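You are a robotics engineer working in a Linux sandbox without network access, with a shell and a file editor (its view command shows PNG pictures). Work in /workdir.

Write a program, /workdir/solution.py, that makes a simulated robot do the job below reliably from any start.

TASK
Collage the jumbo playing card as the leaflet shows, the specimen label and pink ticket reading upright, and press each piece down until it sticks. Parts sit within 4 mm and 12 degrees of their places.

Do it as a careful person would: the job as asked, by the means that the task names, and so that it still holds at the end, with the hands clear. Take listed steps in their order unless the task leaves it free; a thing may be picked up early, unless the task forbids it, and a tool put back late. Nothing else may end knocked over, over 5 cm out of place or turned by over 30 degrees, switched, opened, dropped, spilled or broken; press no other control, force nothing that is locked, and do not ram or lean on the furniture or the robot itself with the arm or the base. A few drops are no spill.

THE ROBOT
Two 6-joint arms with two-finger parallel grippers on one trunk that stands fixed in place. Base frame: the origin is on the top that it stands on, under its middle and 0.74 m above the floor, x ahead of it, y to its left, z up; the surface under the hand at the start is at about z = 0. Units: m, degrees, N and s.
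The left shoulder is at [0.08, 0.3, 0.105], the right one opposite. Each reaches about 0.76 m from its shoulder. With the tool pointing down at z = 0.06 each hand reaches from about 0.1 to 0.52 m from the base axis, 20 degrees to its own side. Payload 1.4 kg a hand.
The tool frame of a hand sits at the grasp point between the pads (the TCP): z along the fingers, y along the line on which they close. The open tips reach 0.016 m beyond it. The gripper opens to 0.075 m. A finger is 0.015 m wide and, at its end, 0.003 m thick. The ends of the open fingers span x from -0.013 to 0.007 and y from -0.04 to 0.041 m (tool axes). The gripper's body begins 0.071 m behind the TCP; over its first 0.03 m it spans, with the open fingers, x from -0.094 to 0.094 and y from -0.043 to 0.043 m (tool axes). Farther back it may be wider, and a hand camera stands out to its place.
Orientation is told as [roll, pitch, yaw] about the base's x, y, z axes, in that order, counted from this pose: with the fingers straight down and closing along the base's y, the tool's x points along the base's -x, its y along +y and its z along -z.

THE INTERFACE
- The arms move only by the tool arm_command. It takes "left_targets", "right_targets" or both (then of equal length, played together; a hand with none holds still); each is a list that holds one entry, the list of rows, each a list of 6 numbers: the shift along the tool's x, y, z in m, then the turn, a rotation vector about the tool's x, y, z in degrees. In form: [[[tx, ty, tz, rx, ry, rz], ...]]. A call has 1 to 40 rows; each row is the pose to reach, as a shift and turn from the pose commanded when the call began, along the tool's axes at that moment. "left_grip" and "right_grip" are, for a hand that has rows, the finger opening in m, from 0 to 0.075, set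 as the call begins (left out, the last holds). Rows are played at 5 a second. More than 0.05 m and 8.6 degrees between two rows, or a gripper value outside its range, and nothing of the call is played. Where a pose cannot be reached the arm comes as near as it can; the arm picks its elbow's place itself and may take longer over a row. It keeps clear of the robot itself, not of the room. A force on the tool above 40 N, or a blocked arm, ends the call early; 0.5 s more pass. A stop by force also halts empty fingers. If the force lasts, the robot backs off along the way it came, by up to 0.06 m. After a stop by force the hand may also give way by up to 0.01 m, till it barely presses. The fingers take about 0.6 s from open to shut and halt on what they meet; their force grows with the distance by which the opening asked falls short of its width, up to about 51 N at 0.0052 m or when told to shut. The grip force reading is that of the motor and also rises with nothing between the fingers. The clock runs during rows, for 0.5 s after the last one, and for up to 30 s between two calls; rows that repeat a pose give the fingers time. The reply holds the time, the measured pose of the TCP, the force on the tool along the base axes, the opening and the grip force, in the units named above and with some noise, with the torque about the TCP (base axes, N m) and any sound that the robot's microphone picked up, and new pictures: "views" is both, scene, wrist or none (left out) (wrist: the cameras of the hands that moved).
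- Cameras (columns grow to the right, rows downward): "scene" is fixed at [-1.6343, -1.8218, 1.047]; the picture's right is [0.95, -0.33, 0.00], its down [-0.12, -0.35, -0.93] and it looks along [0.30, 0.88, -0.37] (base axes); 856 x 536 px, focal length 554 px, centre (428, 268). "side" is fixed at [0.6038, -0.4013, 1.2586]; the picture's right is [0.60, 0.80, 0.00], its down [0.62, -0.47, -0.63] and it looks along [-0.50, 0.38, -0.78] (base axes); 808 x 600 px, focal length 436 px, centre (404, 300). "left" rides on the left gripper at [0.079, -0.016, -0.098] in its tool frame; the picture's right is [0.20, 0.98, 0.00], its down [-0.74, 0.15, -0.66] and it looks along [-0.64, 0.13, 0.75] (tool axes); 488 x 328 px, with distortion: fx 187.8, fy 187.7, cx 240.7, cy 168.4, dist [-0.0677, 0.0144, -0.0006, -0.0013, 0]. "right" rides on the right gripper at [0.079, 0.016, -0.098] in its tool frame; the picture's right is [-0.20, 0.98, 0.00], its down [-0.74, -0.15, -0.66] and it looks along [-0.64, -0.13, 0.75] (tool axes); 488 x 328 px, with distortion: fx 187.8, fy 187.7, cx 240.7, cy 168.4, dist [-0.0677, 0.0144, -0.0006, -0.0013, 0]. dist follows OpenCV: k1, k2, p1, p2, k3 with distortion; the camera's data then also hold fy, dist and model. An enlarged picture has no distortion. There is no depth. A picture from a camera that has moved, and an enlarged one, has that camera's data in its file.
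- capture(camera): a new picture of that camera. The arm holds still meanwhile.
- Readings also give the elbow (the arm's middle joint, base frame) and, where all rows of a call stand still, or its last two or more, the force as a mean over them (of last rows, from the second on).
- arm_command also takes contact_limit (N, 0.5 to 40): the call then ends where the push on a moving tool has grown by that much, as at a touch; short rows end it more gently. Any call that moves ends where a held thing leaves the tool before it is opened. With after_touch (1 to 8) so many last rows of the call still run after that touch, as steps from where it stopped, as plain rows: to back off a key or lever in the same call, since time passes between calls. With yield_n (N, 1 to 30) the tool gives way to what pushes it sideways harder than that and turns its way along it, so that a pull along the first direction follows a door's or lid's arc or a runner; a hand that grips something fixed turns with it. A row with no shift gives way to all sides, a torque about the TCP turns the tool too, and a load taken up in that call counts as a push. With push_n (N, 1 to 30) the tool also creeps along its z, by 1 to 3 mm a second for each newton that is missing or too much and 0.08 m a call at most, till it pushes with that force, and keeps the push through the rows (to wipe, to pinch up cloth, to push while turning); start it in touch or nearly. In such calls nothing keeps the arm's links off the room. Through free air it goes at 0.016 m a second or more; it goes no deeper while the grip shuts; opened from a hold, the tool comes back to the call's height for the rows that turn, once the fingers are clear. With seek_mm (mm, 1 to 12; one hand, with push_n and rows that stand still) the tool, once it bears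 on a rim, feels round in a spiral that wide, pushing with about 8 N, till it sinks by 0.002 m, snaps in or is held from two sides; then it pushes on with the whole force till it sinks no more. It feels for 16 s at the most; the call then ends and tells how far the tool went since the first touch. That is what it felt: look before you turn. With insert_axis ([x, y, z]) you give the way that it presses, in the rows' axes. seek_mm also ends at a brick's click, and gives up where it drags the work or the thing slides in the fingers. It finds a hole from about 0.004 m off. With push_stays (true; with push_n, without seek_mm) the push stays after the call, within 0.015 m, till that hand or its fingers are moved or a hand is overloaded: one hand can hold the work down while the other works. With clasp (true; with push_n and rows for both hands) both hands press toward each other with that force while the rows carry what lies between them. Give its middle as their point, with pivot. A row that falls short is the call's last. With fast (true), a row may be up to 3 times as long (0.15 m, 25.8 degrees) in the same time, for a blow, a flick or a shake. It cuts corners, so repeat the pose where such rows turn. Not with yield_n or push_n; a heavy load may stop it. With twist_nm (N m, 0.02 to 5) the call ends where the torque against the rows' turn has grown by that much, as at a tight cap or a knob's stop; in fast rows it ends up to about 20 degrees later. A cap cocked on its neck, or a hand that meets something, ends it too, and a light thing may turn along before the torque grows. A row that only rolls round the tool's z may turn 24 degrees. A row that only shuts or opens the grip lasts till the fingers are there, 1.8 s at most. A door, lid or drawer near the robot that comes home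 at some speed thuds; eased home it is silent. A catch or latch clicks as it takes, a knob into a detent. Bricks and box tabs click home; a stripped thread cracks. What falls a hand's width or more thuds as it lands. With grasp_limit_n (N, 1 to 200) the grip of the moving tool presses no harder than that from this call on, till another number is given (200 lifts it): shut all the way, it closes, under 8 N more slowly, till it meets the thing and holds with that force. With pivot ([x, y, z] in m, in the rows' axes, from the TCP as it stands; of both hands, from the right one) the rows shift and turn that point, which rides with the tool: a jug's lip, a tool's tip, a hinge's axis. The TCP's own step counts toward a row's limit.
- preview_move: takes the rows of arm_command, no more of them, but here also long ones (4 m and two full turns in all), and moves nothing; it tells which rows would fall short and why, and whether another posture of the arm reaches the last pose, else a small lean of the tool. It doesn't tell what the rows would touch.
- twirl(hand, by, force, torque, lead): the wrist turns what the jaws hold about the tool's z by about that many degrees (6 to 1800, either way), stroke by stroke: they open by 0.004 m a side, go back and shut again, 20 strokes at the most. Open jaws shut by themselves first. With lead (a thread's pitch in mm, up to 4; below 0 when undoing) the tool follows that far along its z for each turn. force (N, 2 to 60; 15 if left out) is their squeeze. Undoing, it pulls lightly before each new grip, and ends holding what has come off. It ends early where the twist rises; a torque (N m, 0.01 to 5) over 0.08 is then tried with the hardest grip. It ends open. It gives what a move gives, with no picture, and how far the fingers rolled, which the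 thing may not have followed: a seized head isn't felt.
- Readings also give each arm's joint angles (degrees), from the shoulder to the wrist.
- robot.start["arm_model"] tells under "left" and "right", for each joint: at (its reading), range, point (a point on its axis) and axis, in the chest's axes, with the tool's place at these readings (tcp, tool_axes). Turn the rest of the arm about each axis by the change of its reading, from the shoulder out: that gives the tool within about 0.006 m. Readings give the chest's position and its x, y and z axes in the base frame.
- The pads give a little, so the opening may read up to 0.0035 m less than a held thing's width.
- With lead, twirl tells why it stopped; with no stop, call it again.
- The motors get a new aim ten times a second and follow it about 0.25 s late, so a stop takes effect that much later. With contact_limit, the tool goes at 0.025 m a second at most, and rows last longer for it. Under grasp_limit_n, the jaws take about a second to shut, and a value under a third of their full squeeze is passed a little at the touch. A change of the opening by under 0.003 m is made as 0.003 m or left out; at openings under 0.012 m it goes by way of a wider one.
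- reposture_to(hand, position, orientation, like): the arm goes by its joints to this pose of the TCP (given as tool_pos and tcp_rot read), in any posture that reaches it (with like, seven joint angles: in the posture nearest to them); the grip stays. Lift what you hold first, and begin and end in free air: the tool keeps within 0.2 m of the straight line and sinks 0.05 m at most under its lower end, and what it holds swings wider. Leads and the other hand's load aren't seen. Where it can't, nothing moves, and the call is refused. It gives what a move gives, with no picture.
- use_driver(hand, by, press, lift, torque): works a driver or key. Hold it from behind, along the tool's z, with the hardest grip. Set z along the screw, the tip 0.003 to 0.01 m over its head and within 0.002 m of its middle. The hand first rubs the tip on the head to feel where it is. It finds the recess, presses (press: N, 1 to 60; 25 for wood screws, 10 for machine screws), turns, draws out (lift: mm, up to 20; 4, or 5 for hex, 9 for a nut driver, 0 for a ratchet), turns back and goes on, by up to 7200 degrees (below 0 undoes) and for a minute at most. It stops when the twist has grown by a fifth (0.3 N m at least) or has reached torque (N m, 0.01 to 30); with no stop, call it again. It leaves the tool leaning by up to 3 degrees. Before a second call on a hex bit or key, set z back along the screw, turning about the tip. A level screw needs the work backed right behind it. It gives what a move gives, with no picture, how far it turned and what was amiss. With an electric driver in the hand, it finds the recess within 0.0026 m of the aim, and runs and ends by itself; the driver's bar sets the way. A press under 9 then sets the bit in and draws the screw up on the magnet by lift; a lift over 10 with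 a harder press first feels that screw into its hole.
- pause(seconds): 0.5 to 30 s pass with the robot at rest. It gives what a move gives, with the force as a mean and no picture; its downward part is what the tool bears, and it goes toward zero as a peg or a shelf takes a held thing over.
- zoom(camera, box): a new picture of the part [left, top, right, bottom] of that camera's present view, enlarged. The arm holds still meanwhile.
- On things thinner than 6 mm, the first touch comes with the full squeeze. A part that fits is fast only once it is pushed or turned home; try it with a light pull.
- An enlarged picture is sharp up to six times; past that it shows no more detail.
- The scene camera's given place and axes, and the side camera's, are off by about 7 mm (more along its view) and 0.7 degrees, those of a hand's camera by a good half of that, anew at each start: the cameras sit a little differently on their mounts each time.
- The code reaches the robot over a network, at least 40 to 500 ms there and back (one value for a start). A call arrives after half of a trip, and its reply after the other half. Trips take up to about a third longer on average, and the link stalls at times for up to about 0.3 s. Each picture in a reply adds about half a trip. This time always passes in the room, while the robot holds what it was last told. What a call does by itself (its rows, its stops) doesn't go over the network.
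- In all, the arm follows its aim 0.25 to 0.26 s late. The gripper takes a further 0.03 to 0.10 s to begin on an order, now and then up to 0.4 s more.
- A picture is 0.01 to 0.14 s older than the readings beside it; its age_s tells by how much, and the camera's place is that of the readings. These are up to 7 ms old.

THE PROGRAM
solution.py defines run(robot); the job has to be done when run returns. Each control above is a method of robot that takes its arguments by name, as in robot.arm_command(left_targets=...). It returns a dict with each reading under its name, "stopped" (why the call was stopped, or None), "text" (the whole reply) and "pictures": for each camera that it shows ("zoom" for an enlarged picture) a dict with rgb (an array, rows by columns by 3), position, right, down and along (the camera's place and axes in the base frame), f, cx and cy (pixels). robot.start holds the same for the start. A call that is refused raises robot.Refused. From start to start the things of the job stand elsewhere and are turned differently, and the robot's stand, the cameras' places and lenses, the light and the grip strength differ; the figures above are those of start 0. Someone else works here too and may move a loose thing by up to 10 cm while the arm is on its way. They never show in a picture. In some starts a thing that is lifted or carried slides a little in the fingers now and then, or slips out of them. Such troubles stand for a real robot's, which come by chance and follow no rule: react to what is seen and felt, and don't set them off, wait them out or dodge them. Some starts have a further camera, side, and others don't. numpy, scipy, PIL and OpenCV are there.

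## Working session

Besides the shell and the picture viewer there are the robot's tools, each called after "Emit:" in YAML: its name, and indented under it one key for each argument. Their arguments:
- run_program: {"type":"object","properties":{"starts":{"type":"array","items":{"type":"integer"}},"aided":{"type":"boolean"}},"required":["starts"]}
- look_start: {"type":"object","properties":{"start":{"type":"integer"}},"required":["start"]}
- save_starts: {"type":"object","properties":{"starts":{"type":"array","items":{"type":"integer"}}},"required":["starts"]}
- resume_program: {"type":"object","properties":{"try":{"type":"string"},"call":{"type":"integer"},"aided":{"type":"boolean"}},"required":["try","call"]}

Start 0 reads:
t: 0.0
left_tool_pos: [0.3975, 0.2942, 0.1221]
left_tcp_rot: [-0.7, 0.7, 0.3]
left_wrist_force: [-0.4, -0.2, 0.4]
left_torque: [-0.03, 0.0, 0.02]
left_width: 0.0749
left_gripper_force: 0.2
left_joint angles: [0.5, 25.3, 0.0, 74.4, 81.0, 89.3, 0.8]
left_elbow: [0.1929, 0.299, 0.3439]
right_tool_pos: [0.3991, -0.2942, 0.1274]
right_tcp_rot: [0.7, 1.0, -0.1]
right_wrist_force: [0.4, -0.4, 0.2]
right_torque: [0.02, 0.03, -0.01]
right_width: 0.0749
right_gripper_force: 0.2
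right_joint angles: [0.5, 26.1, 0.0, 72.0, 82.8, 89.3, 0.7]
right_elbow: [0.1959, -0.299, 0.342]
chest position: [-0.0, 0.0001, 0.105]
chest axes: [[1.0, 0.0, 0.0], [0.0, 1.0, 0.0], [0.0, 0.0, 1.0]]
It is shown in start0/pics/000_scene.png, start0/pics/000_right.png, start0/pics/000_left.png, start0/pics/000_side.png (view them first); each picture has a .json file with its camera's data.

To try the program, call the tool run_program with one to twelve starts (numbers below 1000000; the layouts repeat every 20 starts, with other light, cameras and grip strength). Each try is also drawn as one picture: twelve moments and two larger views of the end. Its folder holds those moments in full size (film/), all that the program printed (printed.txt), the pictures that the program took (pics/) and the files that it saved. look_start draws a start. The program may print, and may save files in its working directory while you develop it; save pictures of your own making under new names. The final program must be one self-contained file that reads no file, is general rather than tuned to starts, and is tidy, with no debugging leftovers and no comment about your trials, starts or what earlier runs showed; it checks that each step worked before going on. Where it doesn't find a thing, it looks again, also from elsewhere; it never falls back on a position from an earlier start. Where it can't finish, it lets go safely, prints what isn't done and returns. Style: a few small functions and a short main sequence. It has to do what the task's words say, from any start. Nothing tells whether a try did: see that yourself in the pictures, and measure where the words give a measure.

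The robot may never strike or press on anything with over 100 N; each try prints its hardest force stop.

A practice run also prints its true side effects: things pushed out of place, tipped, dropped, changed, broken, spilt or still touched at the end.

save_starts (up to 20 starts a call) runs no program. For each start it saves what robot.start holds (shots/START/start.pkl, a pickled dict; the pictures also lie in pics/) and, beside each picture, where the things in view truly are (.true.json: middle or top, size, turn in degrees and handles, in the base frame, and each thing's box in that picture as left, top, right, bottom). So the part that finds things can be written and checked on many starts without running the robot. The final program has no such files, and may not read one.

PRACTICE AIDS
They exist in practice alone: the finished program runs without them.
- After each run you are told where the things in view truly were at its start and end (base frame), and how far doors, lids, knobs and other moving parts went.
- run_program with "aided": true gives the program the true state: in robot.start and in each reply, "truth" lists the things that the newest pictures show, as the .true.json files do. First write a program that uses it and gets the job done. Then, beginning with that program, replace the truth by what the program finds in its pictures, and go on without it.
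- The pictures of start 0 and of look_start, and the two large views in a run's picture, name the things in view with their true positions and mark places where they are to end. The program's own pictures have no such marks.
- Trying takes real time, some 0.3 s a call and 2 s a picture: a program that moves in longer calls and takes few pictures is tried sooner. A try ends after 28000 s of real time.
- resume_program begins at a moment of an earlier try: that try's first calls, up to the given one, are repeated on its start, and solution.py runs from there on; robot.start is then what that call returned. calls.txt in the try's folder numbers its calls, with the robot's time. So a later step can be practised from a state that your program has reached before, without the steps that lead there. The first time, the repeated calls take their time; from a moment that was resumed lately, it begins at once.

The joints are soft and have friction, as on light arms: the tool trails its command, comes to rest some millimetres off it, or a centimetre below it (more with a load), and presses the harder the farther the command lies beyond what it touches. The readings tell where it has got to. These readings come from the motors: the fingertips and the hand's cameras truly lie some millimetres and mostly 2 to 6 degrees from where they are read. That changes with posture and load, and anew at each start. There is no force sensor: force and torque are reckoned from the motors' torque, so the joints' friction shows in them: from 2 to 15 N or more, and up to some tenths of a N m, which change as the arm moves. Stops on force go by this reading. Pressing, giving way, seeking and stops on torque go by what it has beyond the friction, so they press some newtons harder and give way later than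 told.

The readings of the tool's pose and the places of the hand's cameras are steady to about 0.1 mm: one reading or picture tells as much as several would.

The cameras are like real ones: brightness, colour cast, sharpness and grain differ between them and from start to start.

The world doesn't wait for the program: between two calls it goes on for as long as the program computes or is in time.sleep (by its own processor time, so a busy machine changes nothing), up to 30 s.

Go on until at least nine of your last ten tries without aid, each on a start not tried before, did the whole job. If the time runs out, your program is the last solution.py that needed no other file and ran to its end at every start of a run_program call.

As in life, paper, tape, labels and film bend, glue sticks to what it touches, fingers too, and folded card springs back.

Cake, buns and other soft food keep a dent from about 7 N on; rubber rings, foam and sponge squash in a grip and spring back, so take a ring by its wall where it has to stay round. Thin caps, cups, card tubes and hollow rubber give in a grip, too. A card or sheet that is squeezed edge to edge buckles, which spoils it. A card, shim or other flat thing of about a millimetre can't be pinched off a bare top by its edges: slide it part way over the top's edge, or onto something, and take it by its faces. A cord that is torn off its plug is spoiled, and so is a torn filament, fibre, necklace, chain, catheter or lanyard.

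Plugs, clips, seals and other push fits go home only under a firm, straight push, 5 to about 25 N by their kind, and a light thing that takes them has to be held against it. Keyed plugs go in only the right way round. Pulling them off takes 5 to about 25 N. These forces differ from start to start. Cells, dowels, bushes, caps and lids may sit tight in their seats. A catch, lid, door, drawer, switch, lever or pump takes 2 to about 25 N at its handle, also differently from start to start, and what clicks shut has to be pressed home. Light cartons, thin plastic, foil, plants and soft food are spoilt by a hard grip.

```bash
cd /workdir; ls -laR . | head -50; for f in start0/pics/*.json; do echo $f; cat $f; echo; done; nproc; free -g; python3 -c "import cv2, scipy, numpy; print(cv2.__version__, scipy.__version__, numpy.__version__)"
```

```text
.:
total 16
drwxr-xr-x  4 agent agent 4096 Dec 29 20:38 .
drwxr-xr-x 22 root  root  4096 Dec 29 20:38 ..
drwxr-xr-x  2 agent agent 4096 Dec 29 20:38 pics
drwxr-xr-x  3 agent agent 4096 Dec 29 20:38 start0

./pics:
total 8
drwxr-xr-x 2 agent agent 4096 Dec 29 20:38 .
drwxr-xr-x 4 agent agent 4096 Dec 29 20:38 ..

./start0:
total 12
drwxr-xr-x 3 agent agent 4096 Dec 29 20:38 .
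drwxr-xr-x 4 agent agent 4096 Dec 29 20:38 ..
drwxr-xr-x 2 agent agent 4096 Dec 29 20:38 pics

./start0/pics:
total 1984
drwxr-xr-x 2 agent agent   4096 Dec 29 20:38 .
drwxr-xr-x 3 agent agent   4096 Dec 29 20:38 ..
-rw-r--r-- 1 agent agent    279 Jan  1  1970 000_left.json
-rw-r--r-- 1 agent agent 249613 Jan  1  1970 000_left.png
-rw-r--r-- 1 agent agent    280 Jan  1  1970 000_right.json
-rw-r--r-- 1 agent agent 224130 Jan  1  1970 000_right.png
-rw-r--r-- 1 agent agent    197 Jan  1  1970 000_scene.json
-rw-r--r-- 1 agent agent 690582 Jan  1  1970 000_scene.png
-rw-r--r-- 1 agent agent    197 Jan  1  1970 000_side.json
-rw-r--r-- 1 agent agent 836573 Jan  1  1970 000_side.png
start0/pics/000_left.json
{"position": [0.3202, 0.2789, 0.2203], "right": [-0.2076, 0.9782, -0.0099], "down": [0.7445, 0.1647, 0.6471], "along": [0.6345, 0.1269, -0.7625], "f": 187.8, "cx": 240.7, "cy": 168.4, "fy": 187.7, "dist": [-0.0677, 0.0144, -0.0006, -0.0013, 0], "model": "radial", "age_s": 0.037}
start0/pics/000_right.json
{"position": [0.3218, -0.2787, 0.2261], "right": [0.2055, 0.9786, 0.0088], "down": [0.7487, -0.1629, 0.6427], "along": [0.6303, -0.1255, -0.7661], "f": 187.8, "cx": 240.7, "cy": 168.4, "fy": 187.7, "dist": [-0.0677, 0.0144, -0.0006, -0.0013, 0], "model": "radial", "age_s": 0.045}
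start0/pics/000_scene.json
{"position": [-1.6343, -1.8218, 1.047], "right": [0.9454, -0.326, 0.0], "down": [-0.1215, -0.3522, -0.928], "along": [0.3025, 0.8773, -0.3726], "f": 554.5, "cx": 428.0, "cy": 268.0, "age_s": 0.091}
start0/pics/000_side.json
{"position": [0.6038, -0.4013, 1.2586], "right": [0.6006, 0.7996, 0.0], "down": [0.6207, -0.4663, -0.6303], "along": [-0.504, 0.3785, -0.7764], "f": 436.0, "cx": 404.0, "cy": 300.0, "age_s": 0.061}
2
               total        used        free      shared  buff/cache   available
Mem:               3           0           3           0           0           3
Swap:              0           0           0
4.12.0 1.16.1 2.3.5
```

View /workdir/start0/pics/000_scene.png

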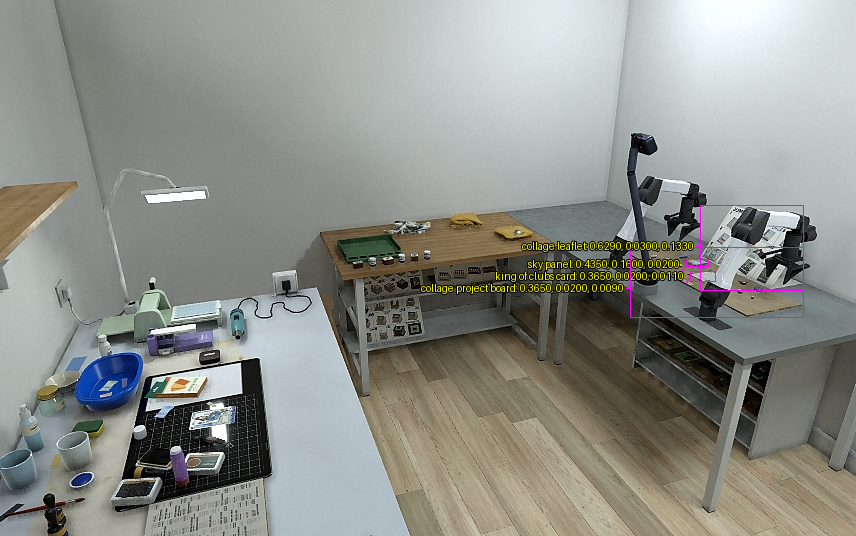

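View /workdir/start0/pics/000_side.png

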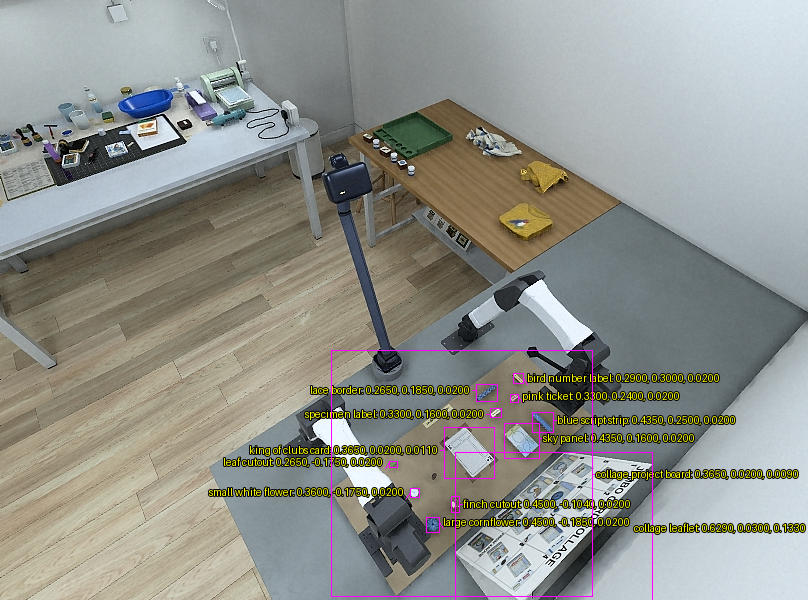

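View /workdir/start0/pics/000_left.png

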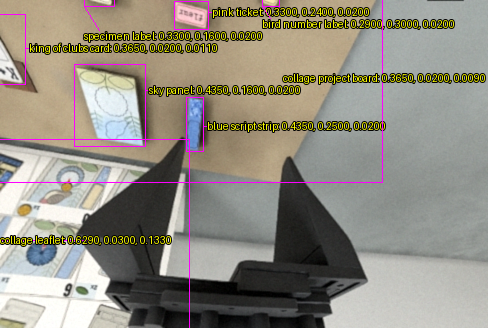

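View /workdir/start0/pics/000_right.png

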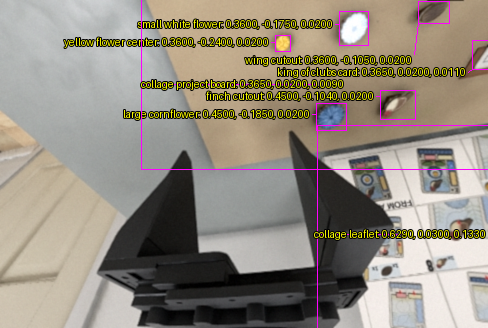

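Emit:
save_starts:
  starts: [0,1,2,3,4,5,6,7,8,9,10,11,12,13,14,15,16,17,18,19]

```text
shots/0: start.pkl, pics/000_scene.true.json, pics/000_right.true.json, pics/000_left.true.json, pics/000_side.true.json
shots/1: start.pkl, pics/000_scene.true.json, pics/000_right.true.json, pics/000_left.true.json, pics/000_side.true.json
shots/2: start.pkl, pics/000_scene.true.json, pics/000_right.true.json, pics/000_left.true.json, pics/000_side.true.json
shots/3: start.pkl, pics/000_scene.true.json, pics/000_right.true.json, pics/000_left.true.json, pics/000_side.true.json
shots/4: start.pkl, pics/000_scene.true.json, pics/000_right.true.json, pics/000_left.true.json, pics/000_side.true.json
shots/5: start.pkl, pics/000_scene.true.json, pics/000_right.true.json, pics/000_left.true.json, pics/000_side.true.json
shots/6: start.pkl, pics/000_scene.true.json, pics/000_right.true.json, pics/000_left.true.json, pics/000_side.true.json
shots/7: start.pkl, pics/000_scene.true.json, pics/000_right.true.json, pics/000_left.true.json, pics/000_side.true.json
shots/8: start.pkl, pics/000_scene.true.json, pics/000_right.true.json, pics/000_left.true.json, pics/000_side.true.json
shots/9: start.pkl, pics/000_scene.true.json, pics/000_right.true.json, pics/000_left.true.json, pics/000_side.true.json
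shots/10: start.pkl, pics/000_scene.true.json, pics/000_right.true.json, pics/000_left.true.json, pics/000_side.true.json
shots/11: start.pkl, pics/000_scene.true.json, pics/000_right.true.json, pics/000_left.true.json, pics/000_side.true.json
shots/12: start.pkl, pics/000_scene.true.json, pics/000_right.true.json, pics/000_left.true.json, pics/000_side.true.json
shots/13: start.pkl, pics/000_scene.true.json, pics/000_right.true.json, pics/000_left.true.json, pics/000_side.true.json
shots/14: start.pkl, pics/000_scene.true.json, pics/000_right.true.json, pics/000_left.true.json, pics/000_side.true.json
shots/15: start.pkl, pics/000_scene.true.json, pics/000_right.true.json, pics/000_left.true.json, pics/000_side.true.json
shots/16: start.pkl, pics/000_scene.true.json, pics/000_right.true.json, pics/000_left.true.json, pics/000_side.true.json
shots/17: start.pkl, pics/000_scene.true.json, pics/000_right.true.json, pics/000_left.true.json, pics/000_side.true.json
shots/18: start.pkl, pics/000_scene.true.json, pics/000_right.true.json, pics/000_left.true.json, pics/000_side.true.json
shots/19: start.pkl, pics/000_scene.true.json, pics/000_right.true.json, pics/000_left.true.json, pics/000_side.true.json
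```

Emit:
look_start:
  start: 1

```text
t: 0.0
left_tool_pos: [0.3973, 0.2945, 0.1143]
left_tcp_rot: [-0.7, 0.8, 0.3]
left_wrist_force: [-0.8, 0.3, -0.5]
left_torque: [-0.02, -0.01, -0.01]
left_width: 0.0751
left_gripper_force: 0.0
left_joint angles: [0.5, 25.2, 0.0, 76.2, 79.4, 89.3, 0.8]
left_elbow: [0.1929, 0.299, 0.3439]
right_tool_pos: [0.3976, -0.2941, 0.122]
right_tcp_rot: [0.6, 1.3, -0.3]
right_wrist_force: [0.2, -0.1, 1.0]
right_torque: [0.0, -0.03, -0.05]
right_width: 0.0751
right_gripper_force: 0.0
right_joint angles: [0.6, 26.0, 0.0, 73.5, 81.8, 89.4, 0.8]
right_elbow: [0.1961, -0.299, 0.342]
chest position: [0.0, -0.0001, 0.1049]
chest axes: [[1.0, 0.0, 0.0], [0.0, 1.0, 0.0], [0.0, 0.0, 1.0]]
pictures: runs/002_start1/pics/000_scene.png, runs/002_start1/pics/000_right.png, runs/002_start1/pics/000_left.png, runs/002_start1/pics/000_side.png
```

```bash
cd /workdir; ls shots/0 shots/0/pics; cat shots/0/pics/000_side.true.json; echo; python3 -c "
import pickle
s=pickle.load(open('shots/0/start.pkl','rb'))
for k,v in s.items():
    if k=='pictures':
        for c,p in v.items(): print(c,{a:(b if a!='rgb' else b.shape) for a,b in p.items()})
    else: print(k,v)
"
```

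```text
shots/0:
pics
start.pkl

shots/0/pics:
000_left.json
000_left.png
000_left.true.json
000_right.json
000_right.png
000_right.true.json
000_scene.json
000_scene.png
000_scene.true.json
000_side.json
000_side.png
000_side.true.json
{"time_s": 0.0, "things": [{"name": "sky panel", "centre": [0.435, 0.16, 0.02], "size": [0.056, 0.084, 0.004], "yaw": -90.0, "tilt": 0, "foot_top_z": [0.018, 0.022], "box": [504, 423, 539, 458]}, {"name": "blue script strip", "centre": [0.435, 0.25, 0.02], "size": [0.015, 0.069, 0.004], "yaw": -90.0, "tilt": 0, "foot_top_z": [0.018, 0.022], "box": [532, 412, 553, 432]}, {"name": "lace border", "centre": [0.265, 0.185, 0.02], "size": [0.08, 0.012, 0.004], "yaw": -90.0, "tilt": 0, "foot_top_z": [0.018, 0.022], "box": [476, 384, 497, 401]}, {"name": "specimen label", "centre": [0.33, 0.16, 0.02], "size": [0.034, 0.013, 0.004], "yaw": -90.0, "tilt": 0, "foot_top_z": [0.018, 0.022], "box": [490, 408, 501, 417]}, {"name": "pink ticket", "centre": [0.33, 0.24, 0.02], "size": [0.026, 0.013, 0.004], "yaw": -90.0, "tilt": 0, "foot_top_z": [0.018, 0.022], "box": [510, 394, 518, 402]}, {"name": "finch cutout", "centre": [0.45, -0.104, 0.02], "size": [0.031, 0.032, 0.004], "yaw": -90.0, "tilt": 0, "foot_top_z": [0.018, 0.022], "box": [451, 496, 459, 512]}, {"name": "large cornflower", "centre": [0.45, -0.185, 0.02], "size": [0.033, 0.033, 0.004], "yaw": -90.0, "tilt": 0, "foot_top_z": [0.018, 0.022], "box": [426, 517, 439, 532]}, {"name": "leaf cutout", "centre": [0.265, -0.175, 0.02], "size": [0.025, 0.012, 0.004], "yaw": -90.0, "tilt": 0, "foot_top_z": [0.018, 0.022], "box": [389, 461, 397, 467]}, {"name": "bird number label", "centre": [0.29, 0.3, 0.02], "size": [0.038, 0.012, 0.004], "yaw": 0.0, "tilt": 0, "foot_top_z": [0.018, 0.022], "box": [513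, 373, 523, 383]}, {"name": "wing cutout", "centre": [0.36, -0.105, 0.02], "size": [0.02, 0.012, 0.004], "yaw": -70.0, "tilt": 0, "foot_top_z": [0.018, 0.022]}, {"name": "small white flower", "centre": [0.36, -0.175, 0.02], "size": [0.023, 0.023, 0.004], "yaw": -90.0, "tilt": 0, "foot_top_z": [0.018, 0.022], "box": [410, 488, 419, 497]}, {"name": "yellow flower center", "centre": [0.36, -0.24, 0.02], "size": [0.013, 0.013, 0.004], "yaw": -90.0, "tilt": 0, "foot_top_z": [0.018, 0.022]}, {"name": "king of clubs card", "centre": [0.365, 0.02, 0.011], "size": [0.085, 0.124, 0.002], "yaw": -90.0, "tilt": 0, "foot_top_z": [0.01, 0.012], "box": [444, 427, 494, 478]}, {"name": "collage project board", "centre": [0.365, 0.02, 0.009], "size": [0.74, 0.3, 0.018], "yaw": -90.0, "tilt": 0, "foot_top_z": [0.0, 0.018], "box": [331, 350, 592, 596]}, {"name": "collage leaflet", "centre": [0.629, 0.03, 0.133], "size": [0.42, 0.193, 0.265], "yaw": -90.0, "tilt": 0, "foot_top_z": [0.0, 0.265], "box": [455, 452, 652, 600]}]}
stopped None
text t: 0.0
left_tool_pos: [0.3975, 0.2942, 0.1221]
left_tcp_rot: [-0.7, 0.7, 0.3]
left_wrist_force: [-0.4, -0.2, 0.4]
left_torque: [-0.03, 0.0, 0.02]
left_width: 0.0749
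left_gripper_force: 0.2
left_joint angles: [0.5, 25.3, 0.0, 74.4, 81.0, 89.3, 0.8]
left_elbow: [0.1929, 0.299, 0.3439]
right_tool_pos: [0.3991, -0.2942, 0.1274]
right_tcp_rot: [0.7, 1.0, -0.1]
right_wrist_force: [0.4, -0.4, 0.2]
right_torque: [0.02, 0.03, -0.01]
right_width: 0.0749
right_gripper_force: 0.2
right_joint angles: [0.5, 26.1, 0.0, 72.0, 82.8, 89.3, 0.7]
right_elbow: [0.1959, -0.299, 0.342]
chest position: [-0.0, 0.0001, 0.105]
chest axes: [[1.0, 0.0, 0.0], [0.0, 1.0, 0.0], [0.0, 0.0, 1.0]]
t 0.0
left_tool_pos [0.3975, 0.2942, 0.1221]
left_tcp_rot [-0.7, 0.7, 0.3]
left_wrist_force [-0.4, -0.2, 0.4]
left_torque [-0.03, 0.0, 0.02]
left_width 0.0749
left_gripper_force 0.2
left_joint angles [0.5, 25.3, 0.0, 74.4, 81.0, 89.3, 0.8]
left_elbow [0.1929, 0.299, 0.3439]
right_tool_pos [0.3991, -0.2942, 0.1274]
right_tcp_rot [0.7, 1.0, -0.1]
right_wrist_force [0.4, -0.4, 0.2]
right_torque [0.02, 0.03, -0.01]
right_width 0.0749
right_gripper_force 0.2
right_joint angles [0.5, 26.1, 0.0, 72.0, 82.8, 89.3, 0.7]
right_elbow [0.1959, -0.299, 0.342]
chest position [-0.0, 0.0001, 0.105]
chest axes [[1.0, 0.0, 0.0], [0.0, 1.0, 0.0], [0.0, 0.0, 1.0]]
scene {'position': array([-1.6343, -1.8218,  1.047 ]), 'right': array([ 0.9454, -0.326 ,  0.    ]), 'down': array([-0.1215, -0.3522, -0.928 ]), 'along': array([ 0.3025,  0.8773, -0.3726]), 'f': 554.5, 'cx': 428.0, 'cy': 268.0, 'age_s': 0.091, 'rgb': (536, 856, 3)}
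right {'position': array([ 0.3218, -0.2787,  0.2261]), 'right': array([0.2055, 0.9786, 0.0088]), 'down': array([ 0.7487, -0.1629,  0.6427]), 'along': array([ 0.6303, -0.1255, -0.7661]), 'f': 187.8, 'cx': 240.7, 'cy': 168.4, 'fy': 187.7, 'dist': array([-0.0677,  0.0144, -0.0006, -0.0013,  0.    ]), 'model': 'radial', 'age_s': 0.045, 'rgb': (328, 488, 3)}
left {'position': array([0.3202, 0.2789, 0.2203]), 'right': array([-0.2076,  0.9782, -0.0099]), 'down': array([0.7445, 0.1647, 0.6471]), 'along': array([ 0.6345,  0.1269, -0.7625]), 'f': 187.8, 'cx': 240.7, 'cy': 168.4, 'fy': 187.7, 'dist': array([-0.0677,  0.0144, -0.0006, -0.0013,  0.    ]), 'model': 'radial', 'age_s': 0.037, 'rgb': (328, 488, 3)}
side {'position': array([ 0.6038, -0.4013,  1.2586]), 'right': array([0.6006, 0.7996, 0.    ]), 'down': array([ 0.6207, -0.4663, -0.6303]), 'along': array([-0.504 ,  0.3785, -0.7764]), 'f': 436.0, 'cx': 404.0, 'cy': 300.0, 'age_s': 0.061, 'rgb': (600, 808, 3)}
arm_model {'left': {'at': [0.53, 25.25, 0.0, 74.4, 80.99, 89.28, 0.82], 'range': [[-148.0, 173.0], [-88.0, 118.0], [0.0, 0.0], [2.0, 175.0], [-88.0, 88.0], [2.0, 178.0], [-118.0, 118.0]], 'point': [[0.06, 0.3, -0.0409], [0.08, 0.2998, 0.0], [0.08, 0.2998, 0.0], [0.1926, 0.2988, 0.2388], [0.4442, 0.2964, 0.2569], [0.4829, 0.2961, 0.1824], [0.443, 0.296, 0.1476]], 'axis': [[0.0, 0.0, -1.0], [0.0092, 1.0, 0.0], [0.0, 0.0, 0.0], [0.0092, 1.0, 0.0], [0.0092, 1.0, 0.0], [0.9999, -0.0092, -0.0112], [0.0113, 0.0124, 0.9999]], 'slides': [False, False, False, False, False, False, False], 'tcp': [0.3975, 0.2942, 0.0171], 'tool_axes': [[-0.9999, -0.0051, 0.0114], [-0.0053, 0.9999, -0.0124], [-0.0113, -0.0124, -0.9999]]}, 'right': {'at': [0.55, 26.13, 0.0, 72.03, 82.81, 89.28, 0.67], 'range': [[-148.0, 173.0], [-88.0, 118.0], [0.0, 0.0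], [2.0, 175.0], [-88.0, 88.0], [2.0, 178.0], [-118.0, 118.0]], 'point': [[0.06, -0.3, -0.0409], [0.08, -0.2998, 0.0], [0.08, -0.2998, 0.0], [0.1963, -0.2987, 0.237], [0.4473, -0.2963, 0.2617], [0.4855, -0.2959, 0.187], [0.4454, -0.2959, 0.1524]], 'axis': [[0.0, 0.0, 1.0], [-0.0096, 1.0, 0.0], [0.0, 0.0, 0.0], [-0.0096, 1.0, 0.0], [-0.0096, 1.0, 0.0], [-0.9998, -0.0096, 0.0169], [-0.0171, 0.0124, -0.9998]], 'slides': [False, False, False, False, False, False, False], 'tcp': [0.3992, -0.2941, 0.0222], 'tool_axes': [[-0.9999, 0.0021, 0.0171], [0.0023, 0.9999, 0.0124], [-0.0171, 0.0124, -0.9998]]}}
```

View /workdir/runs/002_start1/pics/000_side.png

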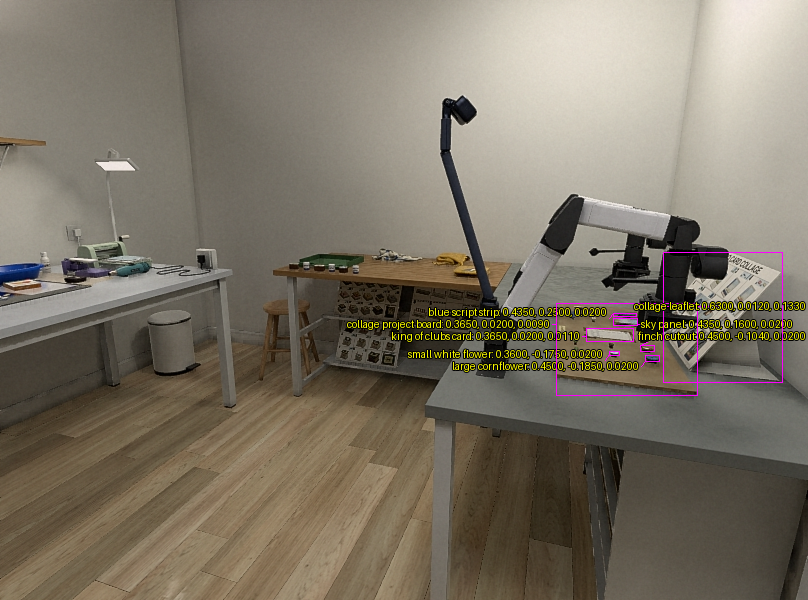

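```bash
cd /workdir; cat > lst.py <<'E'
import json,glob,pickle
import numpy as np
for s in range(20):
    T={}
    for f in glob.glob(f'shots/{s}/pics/*.true.json'):
        for t in json.load(open(f))['things']: T[t['name']]=t
    st=pickle.load(open(f'shots/{s}/start.pkl','rb'))
    print('==',s, {c:(np.round(p['position'],2).tolist(),p['f'],p['rgb'].shape[:2]) for c,p in st['pictures'].items()})
    for n in sorted(T):
        t=T[n]; print('   ',n,t['centre'],t['size'],t['yaw'], {k:v for k,v in t.items() if k not in('name','centre','size','yaw','box','tilt','foot_top_z')})
E
python3 lst.py | head -110; python3 lst.py | grep ==
```

```text
== 0 {'scene': ([-1.63, -1.82, 1.05], 554.5, (536, 856)), 'right': ([0.32, -0.28, 0.23], 187.8, (328, 488)), 'left': ([0.32, 0.28, 0.22], 187.8, (328, 488)), 'side': ([0.6, -0.4, 1.26], 436.0, (600, 808))}
    bird number label [0.29, 0.3, 0.02] [0.038, 0.012, 0.004] 0.0 {}
    blue script strip [0.435, 0.25, 0.02] [0.015, 0.069, 0.004] -90.0 {}
    collage leaflet [0.629, 0.03, 0.133] [0.42, 0.193, 0.265] -90.0 {}
    collage project board [0.365, 0.02, 0.009] [0.74, 0.3, 0.018] -90.0 {}
    finch cutout [0.45, -0.104, 0.02] [0.031, 0.032, 0.004] -90.0 {}
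    king of clubs card [0.365, 0.02, 0.011] [0.085, 0.124, 0.002] -90.0 {}
    lace border [0.265, 0.185, 0.02] [0.08, 0.012, 0.004] -90.0 {}
    large cornflower [0.45, -0.185, 0.02] [0.033, 0.033, 0.004] -90.0 {}
    leaf cutout [0.265, -0.175, 0.02] [0.025, 0.012, 0.004] -90.0 {}
    pink ticket [0.33, 0.24, 0.02] [0.026, 0.013, 0.004] -90.0 {}
    sky panel [0.435, 0.16, 0.02] [0.056, 0.084, 0.004] -90.0 {}
    small white flower [0.36, -0.175, 0.02] [0.023, 0.023, 0.004] -90.0 {}
    specimen label [0.33, 0.16, 0.02] [0.034, 0.013, 0.004] -90.0 {}
    wing cutout [0.36, -0.105, 0.02] [0.02, 0.012, 0.004] -70.0 {}
    yellow flower center [0.36, -0.24, 0.02] [0.013, 0.013, 0.004] -90.0 {}
== 1 {'scene': ([-1.18, -1.68, 0.76], 466.3, (536, 856)), 'right': ([0.32, -0.28, 0.22], 187.8, (328, 488)), 'left': ([0.32, 0.28, 0.21], 187.8, (328, 488)), 'side': ([0.19, -1.46, 0.46], 461.1, (600, 808))}
    bird number label [0.29, 0.3, 0.02] [0.038, 0.012, 0.004] 0.0 {}
    blue script strip [0.435, 0.25, 0.02] [0.015, 0.069, 0.004] -90.0 {}
    collage leaflet [0.63, 0.012, 0.133] [0.42, 0.193, 0.265] -90.0 {}
    collage project board [0.365, 0.02, 0.009] [0.74, 0.3, 0.018] -90.0 {}
    finch cutout [0.45, -0.104, 0.02] [0.031, 0.032, 0.004] -90.0 {}
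    king of clubs card [0.365, 0.02, 0.011] [0.085, 0.124, 0.002] -90.0 {}
    large cornflower [0.45, -0.185, 0.02] [0.033, 0.033, 0.004] -90.0 {}
    pink ticket [0.33, 0.24, 0.02] [0.026, 0.013, 0.004] -90.0 {}
    sky panel [0.435, 0.16, 0.02] [0.056, 0.084, 0.004] -90.0 {}
    small white flower [0.36, -0.175, 0.02] [0.023, 0.023, 0.004] -90.0 {}
    specimen label [0.33, 0.16, 0.02] [0.034, 0.013, 0.004] -90.0 {}
    wing cutout [0.36, -0.105, 0.02] [0.02, 0.012, 0.004] -70.0 {}
    yellow flower center [0.36, -0.24, 0.02] [0.013, 0.013, 0.004] -90.0 {}
== 2 {'scene': ([0.29, -1.31, 0.52], 602.2, (536, 856)), 'right': ([0.32, -0.28, 0.22], 187.8, (328, 488)), 'left': ([0.32, 0.28, 0.21], 187.8, (328, 488)), 'side': ([-2.02, -1.4, 1.39], 528.1, (600, 808))}
    bird number label [0.24, 0.4, 0.02] [0.038, 0.012, 0.004] 0.0 {}
    blue script strip [0.385, 0.35, 0.02] [0.015, 0.069, 0.004] -90.0 {}
    collage leaflet [0.581, 0.107, 0.133] [0.42, 0.193, 0.265] -89.0 {}
    collage project board [0.315, 0.12, 0.009] [0.74, 0.3, 0.018] -90.0 {}
    finch cutout [0.4, -0.004, 0.02] [0.031, 0.032, 0.004] -90.0 {}
    king of clubs card [0.315, 0.12, 0.011] [0.085, 0.124, 0.002] -90.0 {}
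    lace border [0.215, 0.285, 0.02] [0.08, 0.012, 0.004] -90.0 {}
    large cornflower [0.4, -0.085, 0.02] [0.033, 0.033, 0.004] -90.0 {}
    leaf cutout [0.215, -0.075, 0.02] [0.025, 0.012, 0.004] -90.0 {}
    sky panel [0.385, 0.26, 0.02] [0.056, 0.084, 0.004] -90.0 {}
    small white flower [0.31, -0.075, 0.02] [0.023, 0.023, 0.004] -90.0 {}
    specimen label [0.28, 0.26, 0.02] [0.034, 0.013, 0.004] -90.0 {}
== 3 {'scene': ([-0.57, -1.68, 0.73], 469.1, (536, 856)), 'right': ([0.32, -0.28, 0.22], 187.8, (328, 488)), 'left': ([0.32, 0.28, 0.21], 187.8, (328, 488)), 'side': ([-0.51, -1.65, 1.54], 538.7, (600, 808))}
    bird number label [0.29, 0.35, 0.02] [0.038, 0.012, 0.004] 0.0 {}
    blue script strip [0.435, 0.3, 0.02] [0.015, 0.069, 0.004] -90.0 {}
    collage leaflet [0.633, 0.089, 0.133] [0.42, 0.193, 0.265] -89.0 {}
    collage project board [0.365, 0.07, 0.009] [0.74, 0.3, 0.018] -90.0 {}
    finch cutout [0.45, -0.054, 0.02] [0.031, 0.032, 0.004] -90.0 {}
    king of clubs card [0.365, 0.07, 0.011] [0.085, 0.124, 0.002] -90.0 {}
    lace border [0.265, 0.235, 0.02] [0.08, 0.012, 0.004] -90.0 {}
    large cornflower [0.45, -0.135, 0.02] [0.033, 0.033, 0.004] -90.0 {}
    pink ticket [0.33, 0.29, 0.02] [0.026, 0.013, 0.004] -90.0 {}
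    sky panel [0.435, 0.21, 0.02] [0.056, 0.084, 0.004] -90.0 {}
    small white flower [0.36, -0.125, 0.02] [0.023, 0.023, 0.004] -90.0 {}
    specimen label [0.33, 0.21, 0.02] [0.034, 0.013, 0.004] -90.0 {}
    wing cutout [0.36, -0.055, 0.02] [0.02, 0.012, 0.004] -70.0 {}
    yellow flower center [0.36, -0.19, 0.02] [0.013, 0.013, 0.004] -90.0 {}
== 4 {'scene': ([0.43, -1.18, 0.51], 648.9, (536, 856)), 'right': ([0.32, -0.28, 0.22], 187.8, (328, 488)), 'left': ([0.32, 0.28, 0.21], 187.8, (328, 488)), 'side': ([-1.85, -1.49, 1.41], 522.8, (600, 808))}
    blue script strip [0.385, 0.35, 0.02] [0.015, 0.069, 0.004] -90.0 {}
    collage leaflet [0.585, 0.12, 0.133] [0.42, 0.193, 0.265] -90.0 {}
    collage project board [0.315, 0.12, 0.009] [0.74, 0.3, 0.018] -90.0 {}
    king of clubs card [0.315, 0.12, 0.011] [0.085, 0.124, 0.002] -90.0 {}
    lace border [0.215, 0.285, 0.02] [0.08, 0.012, 0.004] -90.0 {}
    large cornflower [0.4, -0.085, 0.02] [0.033, 0.033, 0.004] -90.0 {}
    leaf cutout [0.215, -0.075, 0.02] [0.025, 0.012, 0.004] -90.0 {}
    pink ticket [0.28, 0.34, 0.02] [0.026, 0.013, 0.004] -90.0 {}
    sky panel [0.385, 0.26, 0.02] [0.056, 0.084, 0.004] -90.0 {}
    small white flower [0.31, -0.075, 0.02] [0.023, 0.023, 0.004] -90.0 {}
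    specimen label [0.28, 0.26, 0.02] [0.034, 0.013, 0.004] -90.0 {}
    wing cutout [0.31, -0.005, 0.02] [0.02, 0.012, 0.004] -70.0 {}
    yellow flower center [0.31, -0.14, 0.02] [0.013, 0.013, 0.004] -90.0 {}
== 5 {'scene': ([-1.61, -1.86, 1.04], 549.9, (536, 856)), 'right': ([0.32, -0.28, 0.22], 187.8, (328, 488)), 'left': ([0.32, 0.28, 0.21], 187.8, (328, 488)), 'side': ([0.62, -0.19, 1.3], 375.8, (600, 808))}
    bird number label [0.29, 0.25, 0.02] [0.038, 0.012, 0.004] 0.0 {}
    blue script strip [0.435, 0.2, 0.02] [0.015, 0.069, 0.004] -90.0 {}
    collage leaflet [0.629, -0.036, 0.133] [0.42, 0.193, 0.265] -90.0 {}
    collage project board [0.365, -0.03, 0.009] [0.74, 0.3, 0.018] -90.0 {}
    finch cutout [0.45, -0.154, 0.02] [0.031, 0.032, 0.004] -90.0 {}
    king of clubs card [0.365, -0.03, 0.011] [0.085, 0.124, 0.002] -90.0 {}
    lace border [0.265, 0.135, 0.02] [0.08, 0.012, 0.004] -90.0 {}
    large cornflower [0.45, -0.235, 0.02] [0.033, 0.033, 0.004] -90.0 {}
    pink ticket [0.33, 0.19, 0.02] [0.026, 0.013, 0.004] -90.0 {}
    sky panel [0.435, 0.11, 0.02] [0.056, 0.084, 0.004] -90.0 {}
    small white flower [0.36, -0.225, 0.02] [0.023, 0.023, 0.004] -90.0 {}
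    specimen label [0.33, 0.11, 0.02] [0.034, 0.013, 0.004] -90.0 {}
    wing cutout [0.36, -0.155, 0.02] [0.02, 0.012, 0.004] -70.0 {}
    yellow flower center [0.36, -0.29, 0.02] [0.013, 0.013, 0.004] -90.0 {}
== 6 {'scene': ([-1.11, -1.66, 0.85], 469.3, (536, 856)), 'right': ([0.32, -0.28, 0.22], 187.8, (328, 488)), 'left': ([0.32, 0.28, 0.21], 187.8, (328, 488)), 'side': ([0.28, -1.33, 1.5], 608.8, (600, 808))}
    bird number label [0.29, 0.3, 0.02] [0.038, 0.012, 0.004] 0.0 {}
    blue script strip [0.435, 0.25, 0.02] [0.015, 0.069, 0.004] -90.0 {}
    collage leaflet [0.636, 0.074, 0.133] [0.42, 0.193, 0.265] -90.0 {}
    collage project board [0.365, 0.02, 0.009] [0.74, 0.3, 0.018] -90.0 {}
    finch cutout [0.45, -0.104, 0.02] [0.031, 0.032, 0.004] -90.0 {}
    king of clubs card [0.365, 0.02, 0.011] [0.085, 0.124, 0.002] -90.0 {}
    lace border [0.265, 0.185, 0.02] [0.08, 0.012, 0.004] -90.0 {}
    large cornflower [0.45, -0.185, 0.02] [0.033, 0.033, 0.004] -90.0 {}
    pink ticket [0.33, 0.24, 0.02] [0.026, 0.013, 0.004] -90.0 {}
    sky panel [0.435, 0.16, 0.02] [0.056, 0.084, 0.004] -90.0 {}
    small white flower [0.36, -0.175, 0.02] [0.023, 0.023, 0.004] -90.0 {}
    specimen label [0.33, 0.16, 0.02] [0.034, 0.013, 0.004] -90.0 {}
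    wing cutout [0.36, -0.105, 0.02] [0.02, 0.012, 0.004] -70.0 {}
    yellow flower center [0.36, -0.24, 0.02] [0.013, 0.013, 0.004] -90.0 {}
== 7 {'scene': ([-1.82, -1.87, 0.95], 553.1, (536, 856)), 'right': ([0.33, -0.28, 0.22], 187.8, (328, 488)), 'left': ([0.32, 0.28, 0.21], 187.8, (328, 488)), 'side': ([-1.38, -1.47, 1.25], 433.3, (600, 808))}
    blue script strip [0.385, 0.15, 0.02] [0.015, 0.069, 0.004] -90.0 {}
    collage leaflet [0.585, -0.08, 0.133] [0.42, 0.193, 0.265] -90.0 {}
    collage project board [0.315, -0.08, 0.009] [0.74, 0.3, 0.018] -90.0 {}
    finch cutout [0.4, -0.204, 0.02] [0.031, 0.032, 0.004] -90.0 {}
    king of clubs card [0.315, -0.08, 0.011] [0.085, 0.124, 0.002] -90.0 {}
    large cornflower [0.4, -0.285, 0.02] [0.033, 0.033, 0.004] -90.0 {}
    sky panel [0.385, 0.06, 0.02] [0.056, 0.084, 0.004] -90.0 {}
== 0 {'scene': ([-1.63, -1.82, 1.05], 554.5, (536, 856)), 'right': ([0.32, -0.28, 0.23], 187.8, (328, 488)), 'left': ([0.32, 0.28, 0.22], 187.8, (328, 488)), 'side': ([0.6, -0.4, 1.26], 436.0, (600, 808))}
== 1 {'scene': ([-1.18, -1.68, 0.76], 466.3, (536, 856)), 'right': ([0.32, -0.28, 0.22], 187.8, (328, 488)), 'left': ([0.32, 0.28, 0.21], 187.8, (328, 488)), 'side': ([0.19, -1.46, 0.46], 461.1, (600, 808))}
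== 2 {'scene': ([0.29, -1.31, 0.52], 602.2, (536, 856)), 'right': ([0.32, -0.28, 0.22], 187.8, (328, 488)), 'left': ([0.32, 0.28, 0.21], 187.8, (328, 488)), 'side': ([-2.02, -1.4, 1.39], 528.1, (600, 808))}
== 3 {'scene': ([-0.57, -1.68, 0.73], 469.1, (536, 856)), 'right': ([0.32, -0.28, 0.22], 187.8, (328, 488)), 'left': ([0.32, 0.28, 0.21], 187.8, (328, 488)), 'side': ([-0.51, -1.65, 1.54], 538.7, (600, 808))}
== 4 {'scene': ([0.43, -1.18, 0.51], 648.9, (536, 856)), 'right': ([0.32, -0.28, 0.22], 187.8, (328, 488)), 'left': ([0.32, 0.28, 0.21], 187.8, (328, 488)), 'side': ([-1.85, -1.49, 1.41], 522.8, (600, 808))}
== 5 {'scene': ([-1.61, -1.86, 1.04], 549.9, (536, 856)), 'right': ([0.32, -0.28, 0.22], 187.8, (328, 488)), 'left': ([0.32, 0.28, 0.21], 187.8, (328, 488)), 'side': ([0.62, -0.19, 1.3], 375.8, (600, 808))}
== 6 {'scene': ([-1.11, -1.66, 0.85], 469.3, (536, 856)), 'right': ([0.32, -0.28, 0.22], 187.8, (328, 488)), 'left': ([0.32, 0.28, 0.21], 187.8, (328, 488)), 'side': ([0.28, -1.33, 1.5], 608.8, (600, 808))}
== 7 {'scene': ([-1.82, -1.87, 0.95], 553.1, (536, 856)), 'right': ([0.33, -0.28, 0.22], 187.8, (328, 488)), 'left': ([0.32, 0.28, 0.21], 187.8, (328, 488)), 'side': ([-1.38, -1.47, 1.25], 433.3, (600, 808))}
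== 8 {'scene': ([-1.68, -1.59, 0.57], 450.2, (536, 856)), 'right': ([0.32, -0.28, 0.22], 187.8, (328, 488)), 'left': ([0.32, 0.28, 0.21], 187.8, (328, 488)), 'side': ([-1.51, -1.78, 1.26], 520.1, (600, 808))}
== 9 {'scene': ([-0.73, -1.67, 0.88], 459.9, (536, 856)), 'right': ([0.32, -0.28, 0.22], 187.8, (328, 488)), 'left': ([0.32, 0.28, 0.21], 187.8, (328, 488)), 'side': ([0.26, -1.03, 1.22], 491.7, (600, 808))}
== 10 {'scene': ([-0.76, -1.76, 0.49], 453.2, (536, 856)), 'right': ([0.32, -0.28, 0.22], 187.8, (328, 488)), 'left': ([0.32, 0.28, 0.21], 187.8, (328, 488)), 'side': ([-0.06, -1.56, 0.49], 455.1, (600, 808))}
== 11 {'scene': ([0.08, -1.46, 0.64], 506.8, (536, 856)), 'right': ([0.32, -0.28, 0.22], 187.8, (328, 488)), 'left': ([0.32, 0.28, 0.22], 187.8, (328, 488)), 'side': ([-0.97, -1.57, 1.1], 437.6, (600, 808))}
== 12 {'scene': ([-1.54, -1.63, 0.86], 453.9, (536, 856)), 'right': ([0.32, -0.28, 0.22], 187.8, (328, 488)), 'left': ([0.32, 0.28, 0.22], 187.8, (328, 488)), 'side': ([0.03, -0.93, 1.51], 473.4, (600, 808))}
== 13 {'scene': ([-1.82, -1.75, 1.07], 555.8, (536, 856)), 'right': ([0.32, -0.28, 0.22], 187.8, (328, 488)), 'left': ([0.32, 0.28, 0.21], 187.8, (328, 488)), 'side': ([-1.01, -1.74, 1.49], 531.3, (600, 808))}
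== 14 {'scene': ([-1.21, -1.6, 0.95], 467.7, (536, 856)), 'right': ([0.32, -0.28, 0.23], 187.8, (328, 488)), 'left': ([0.32, 0.28, 0.22], 187.8, (328, 488)), 'side': ([0.62, 0.07, 1.34], 379.9, (600, 808))}
== 15 {'scene': ([0.26, -1.36, 0.49], 545.5, (536, 856)), 'right': ([0.32, -0.28, 0.22], 187.8, (328, 488)), 'left': ([0.32, 0.28, 0.21], 187.8, (328, 488)), 'side': ([-0.7, -1.22, 1.51], 438.7, (600, 808))}
== 16 {'scene': ([-1.63, -1.48, 0.94], 454.0, (536, 856)), 'right': ([0.32, -0.28, 0.22], 187.8, (328, 488)), 'left': ([0.32, 0.28, 0.21], 187.8, (328, 488)), 'side': ([0.32, -1.28, 0.63], 527.3, (600, 808))}
== 17 {'scene': ([-0.85, -1.74, 0.66], 461.3, (536, 856)), 'right': ([0.32, -0.28, 0.22], 187.8, (328, 488)), 'left': ([0.32, 0.28, 0.21], 187.8, (328, 488)), 'side': ([-0.29, -1.07, 1.57], 447.5, (600, 808))}
== 18 {'scene': ([0.02, -1.52, 0.48], 487.5, (536, 856)), 'right': ([0.32, -0.28, 0.22], 187.8, (328, 488)), 'left': ([0.32, 0.28, 0.21], 187.8, (328, 488)), 'side': ([-2.21, -1.3, 1.32], 625.1, (600, 808))}
== 19 {'scene': ([0.44, -1.14, 0.69], 610.7, (536, 856)), 'right': ([0.32, -0.28, 0.22], 187.8, (328, 488)), 'left': ([0.32, 0.28, 0.22], 187.8, (328, 488)), 'side': ([-1.85, -1.62, 1.28], 524.7, (600, 808))}
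```

```bash
cd /workdir; cat > lst.py <<'E'
import json,glob,pickle
import numpy as np
for s in range(20):
    T={}
    for f in glob.glob(f'shots/{s}/pics/*.true.json'):
        for t in json.load(open(f))['things']: T[t['name']]=t
    c=np.array(T['collage project board']['centre'])
    print(s,'board',c,T['collage project board']['yaw'],'leaf',np.round(np.array(T['collage leaflet']['centre'])-c,3),T['collage leaflet']['yaw'])
    if s==0: R={n:(np.array(t['centre'])-c,t['yaw']) for n,t in T.items()}
    for n,t in T.items():
        if n=='collage leaflet': continue
        d=np.array(t['centre'])-c-R[n][0]
        if np.abs(d).max()>5e-4 or t['yaw']!=R[n][1]: print('    ',n,np.round(d,4),t['yaw'])
E
python3 lst.py; cat start0/pics/../pics/000_left.json; python3 - <<'E'
from PIL import Image
im=Image.open('/workdir/shots/14/pics/000_side.png'); print(im.size)
E
```

```text
0 board [0.365 0.02  0.009] -90.0 leaf [0.264 0.01  0.124] -90.0
1 board [0.365 0.02  0.009] -90.0 leaf [ 0.265 -0.008  0.124] -90.0
2 board [0.315 0.12  0.009] -90.0 leaf [ 0.266 -0.013  0.124] -89.0
3 board [0.365 0.07  0.009] -90.0 leaf [0.268 0.019 0.124] -89.0
4 board [0.315 0.12  0.009] -90.0 leaf [0.27  0.    0.124] -90.0
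5 board [ 0.365 -0.03   0.009] -90.0 leaf [ 0.264 -0.006  0.124] -90.0
6 board [0.365 0.02  0.009] -90.0 leaf [0.271 0.054 0.124] -90.0
7 board [ 0.315 -0.08   0.009] -90.0 leaf [0.27  0.    0.124] -90.0
8 board [ 0.365 -0.03   0.009] -90.0 leaf [0.27  0.    0.124] -90.0
9 board [0.365 0.02  0.009] -90.0 leaf [0.27  0.    0.124] -90.0
10 board [0.315 0.07  0.009] -90.0 leaf [0.27  0.    0.124] -90.0
{"position": [0.3202, 0.2789, 0.2203], "right": [-0.2076, 0.9782, -0.0099], "down": [0.7445, 0.1647, 0.6471], "along": [0.6345, 0.1269, -0.7625], "f": 187.8, "cx": 240.7, "cy": 168.4, "fy": 187.7, "dist": [-0.0677, 0.0144, -0.0006, -0.0013, 0], "model": "radial", "age_s": 0.037}(808, 600)Traceback (most recent call last):
  File "/workdir/lst.py", line 12, in <module>
    d=np.array(t['centre'])-c-R[n][0]
                              ~^^^
KeyError: 'grooved wall'
```

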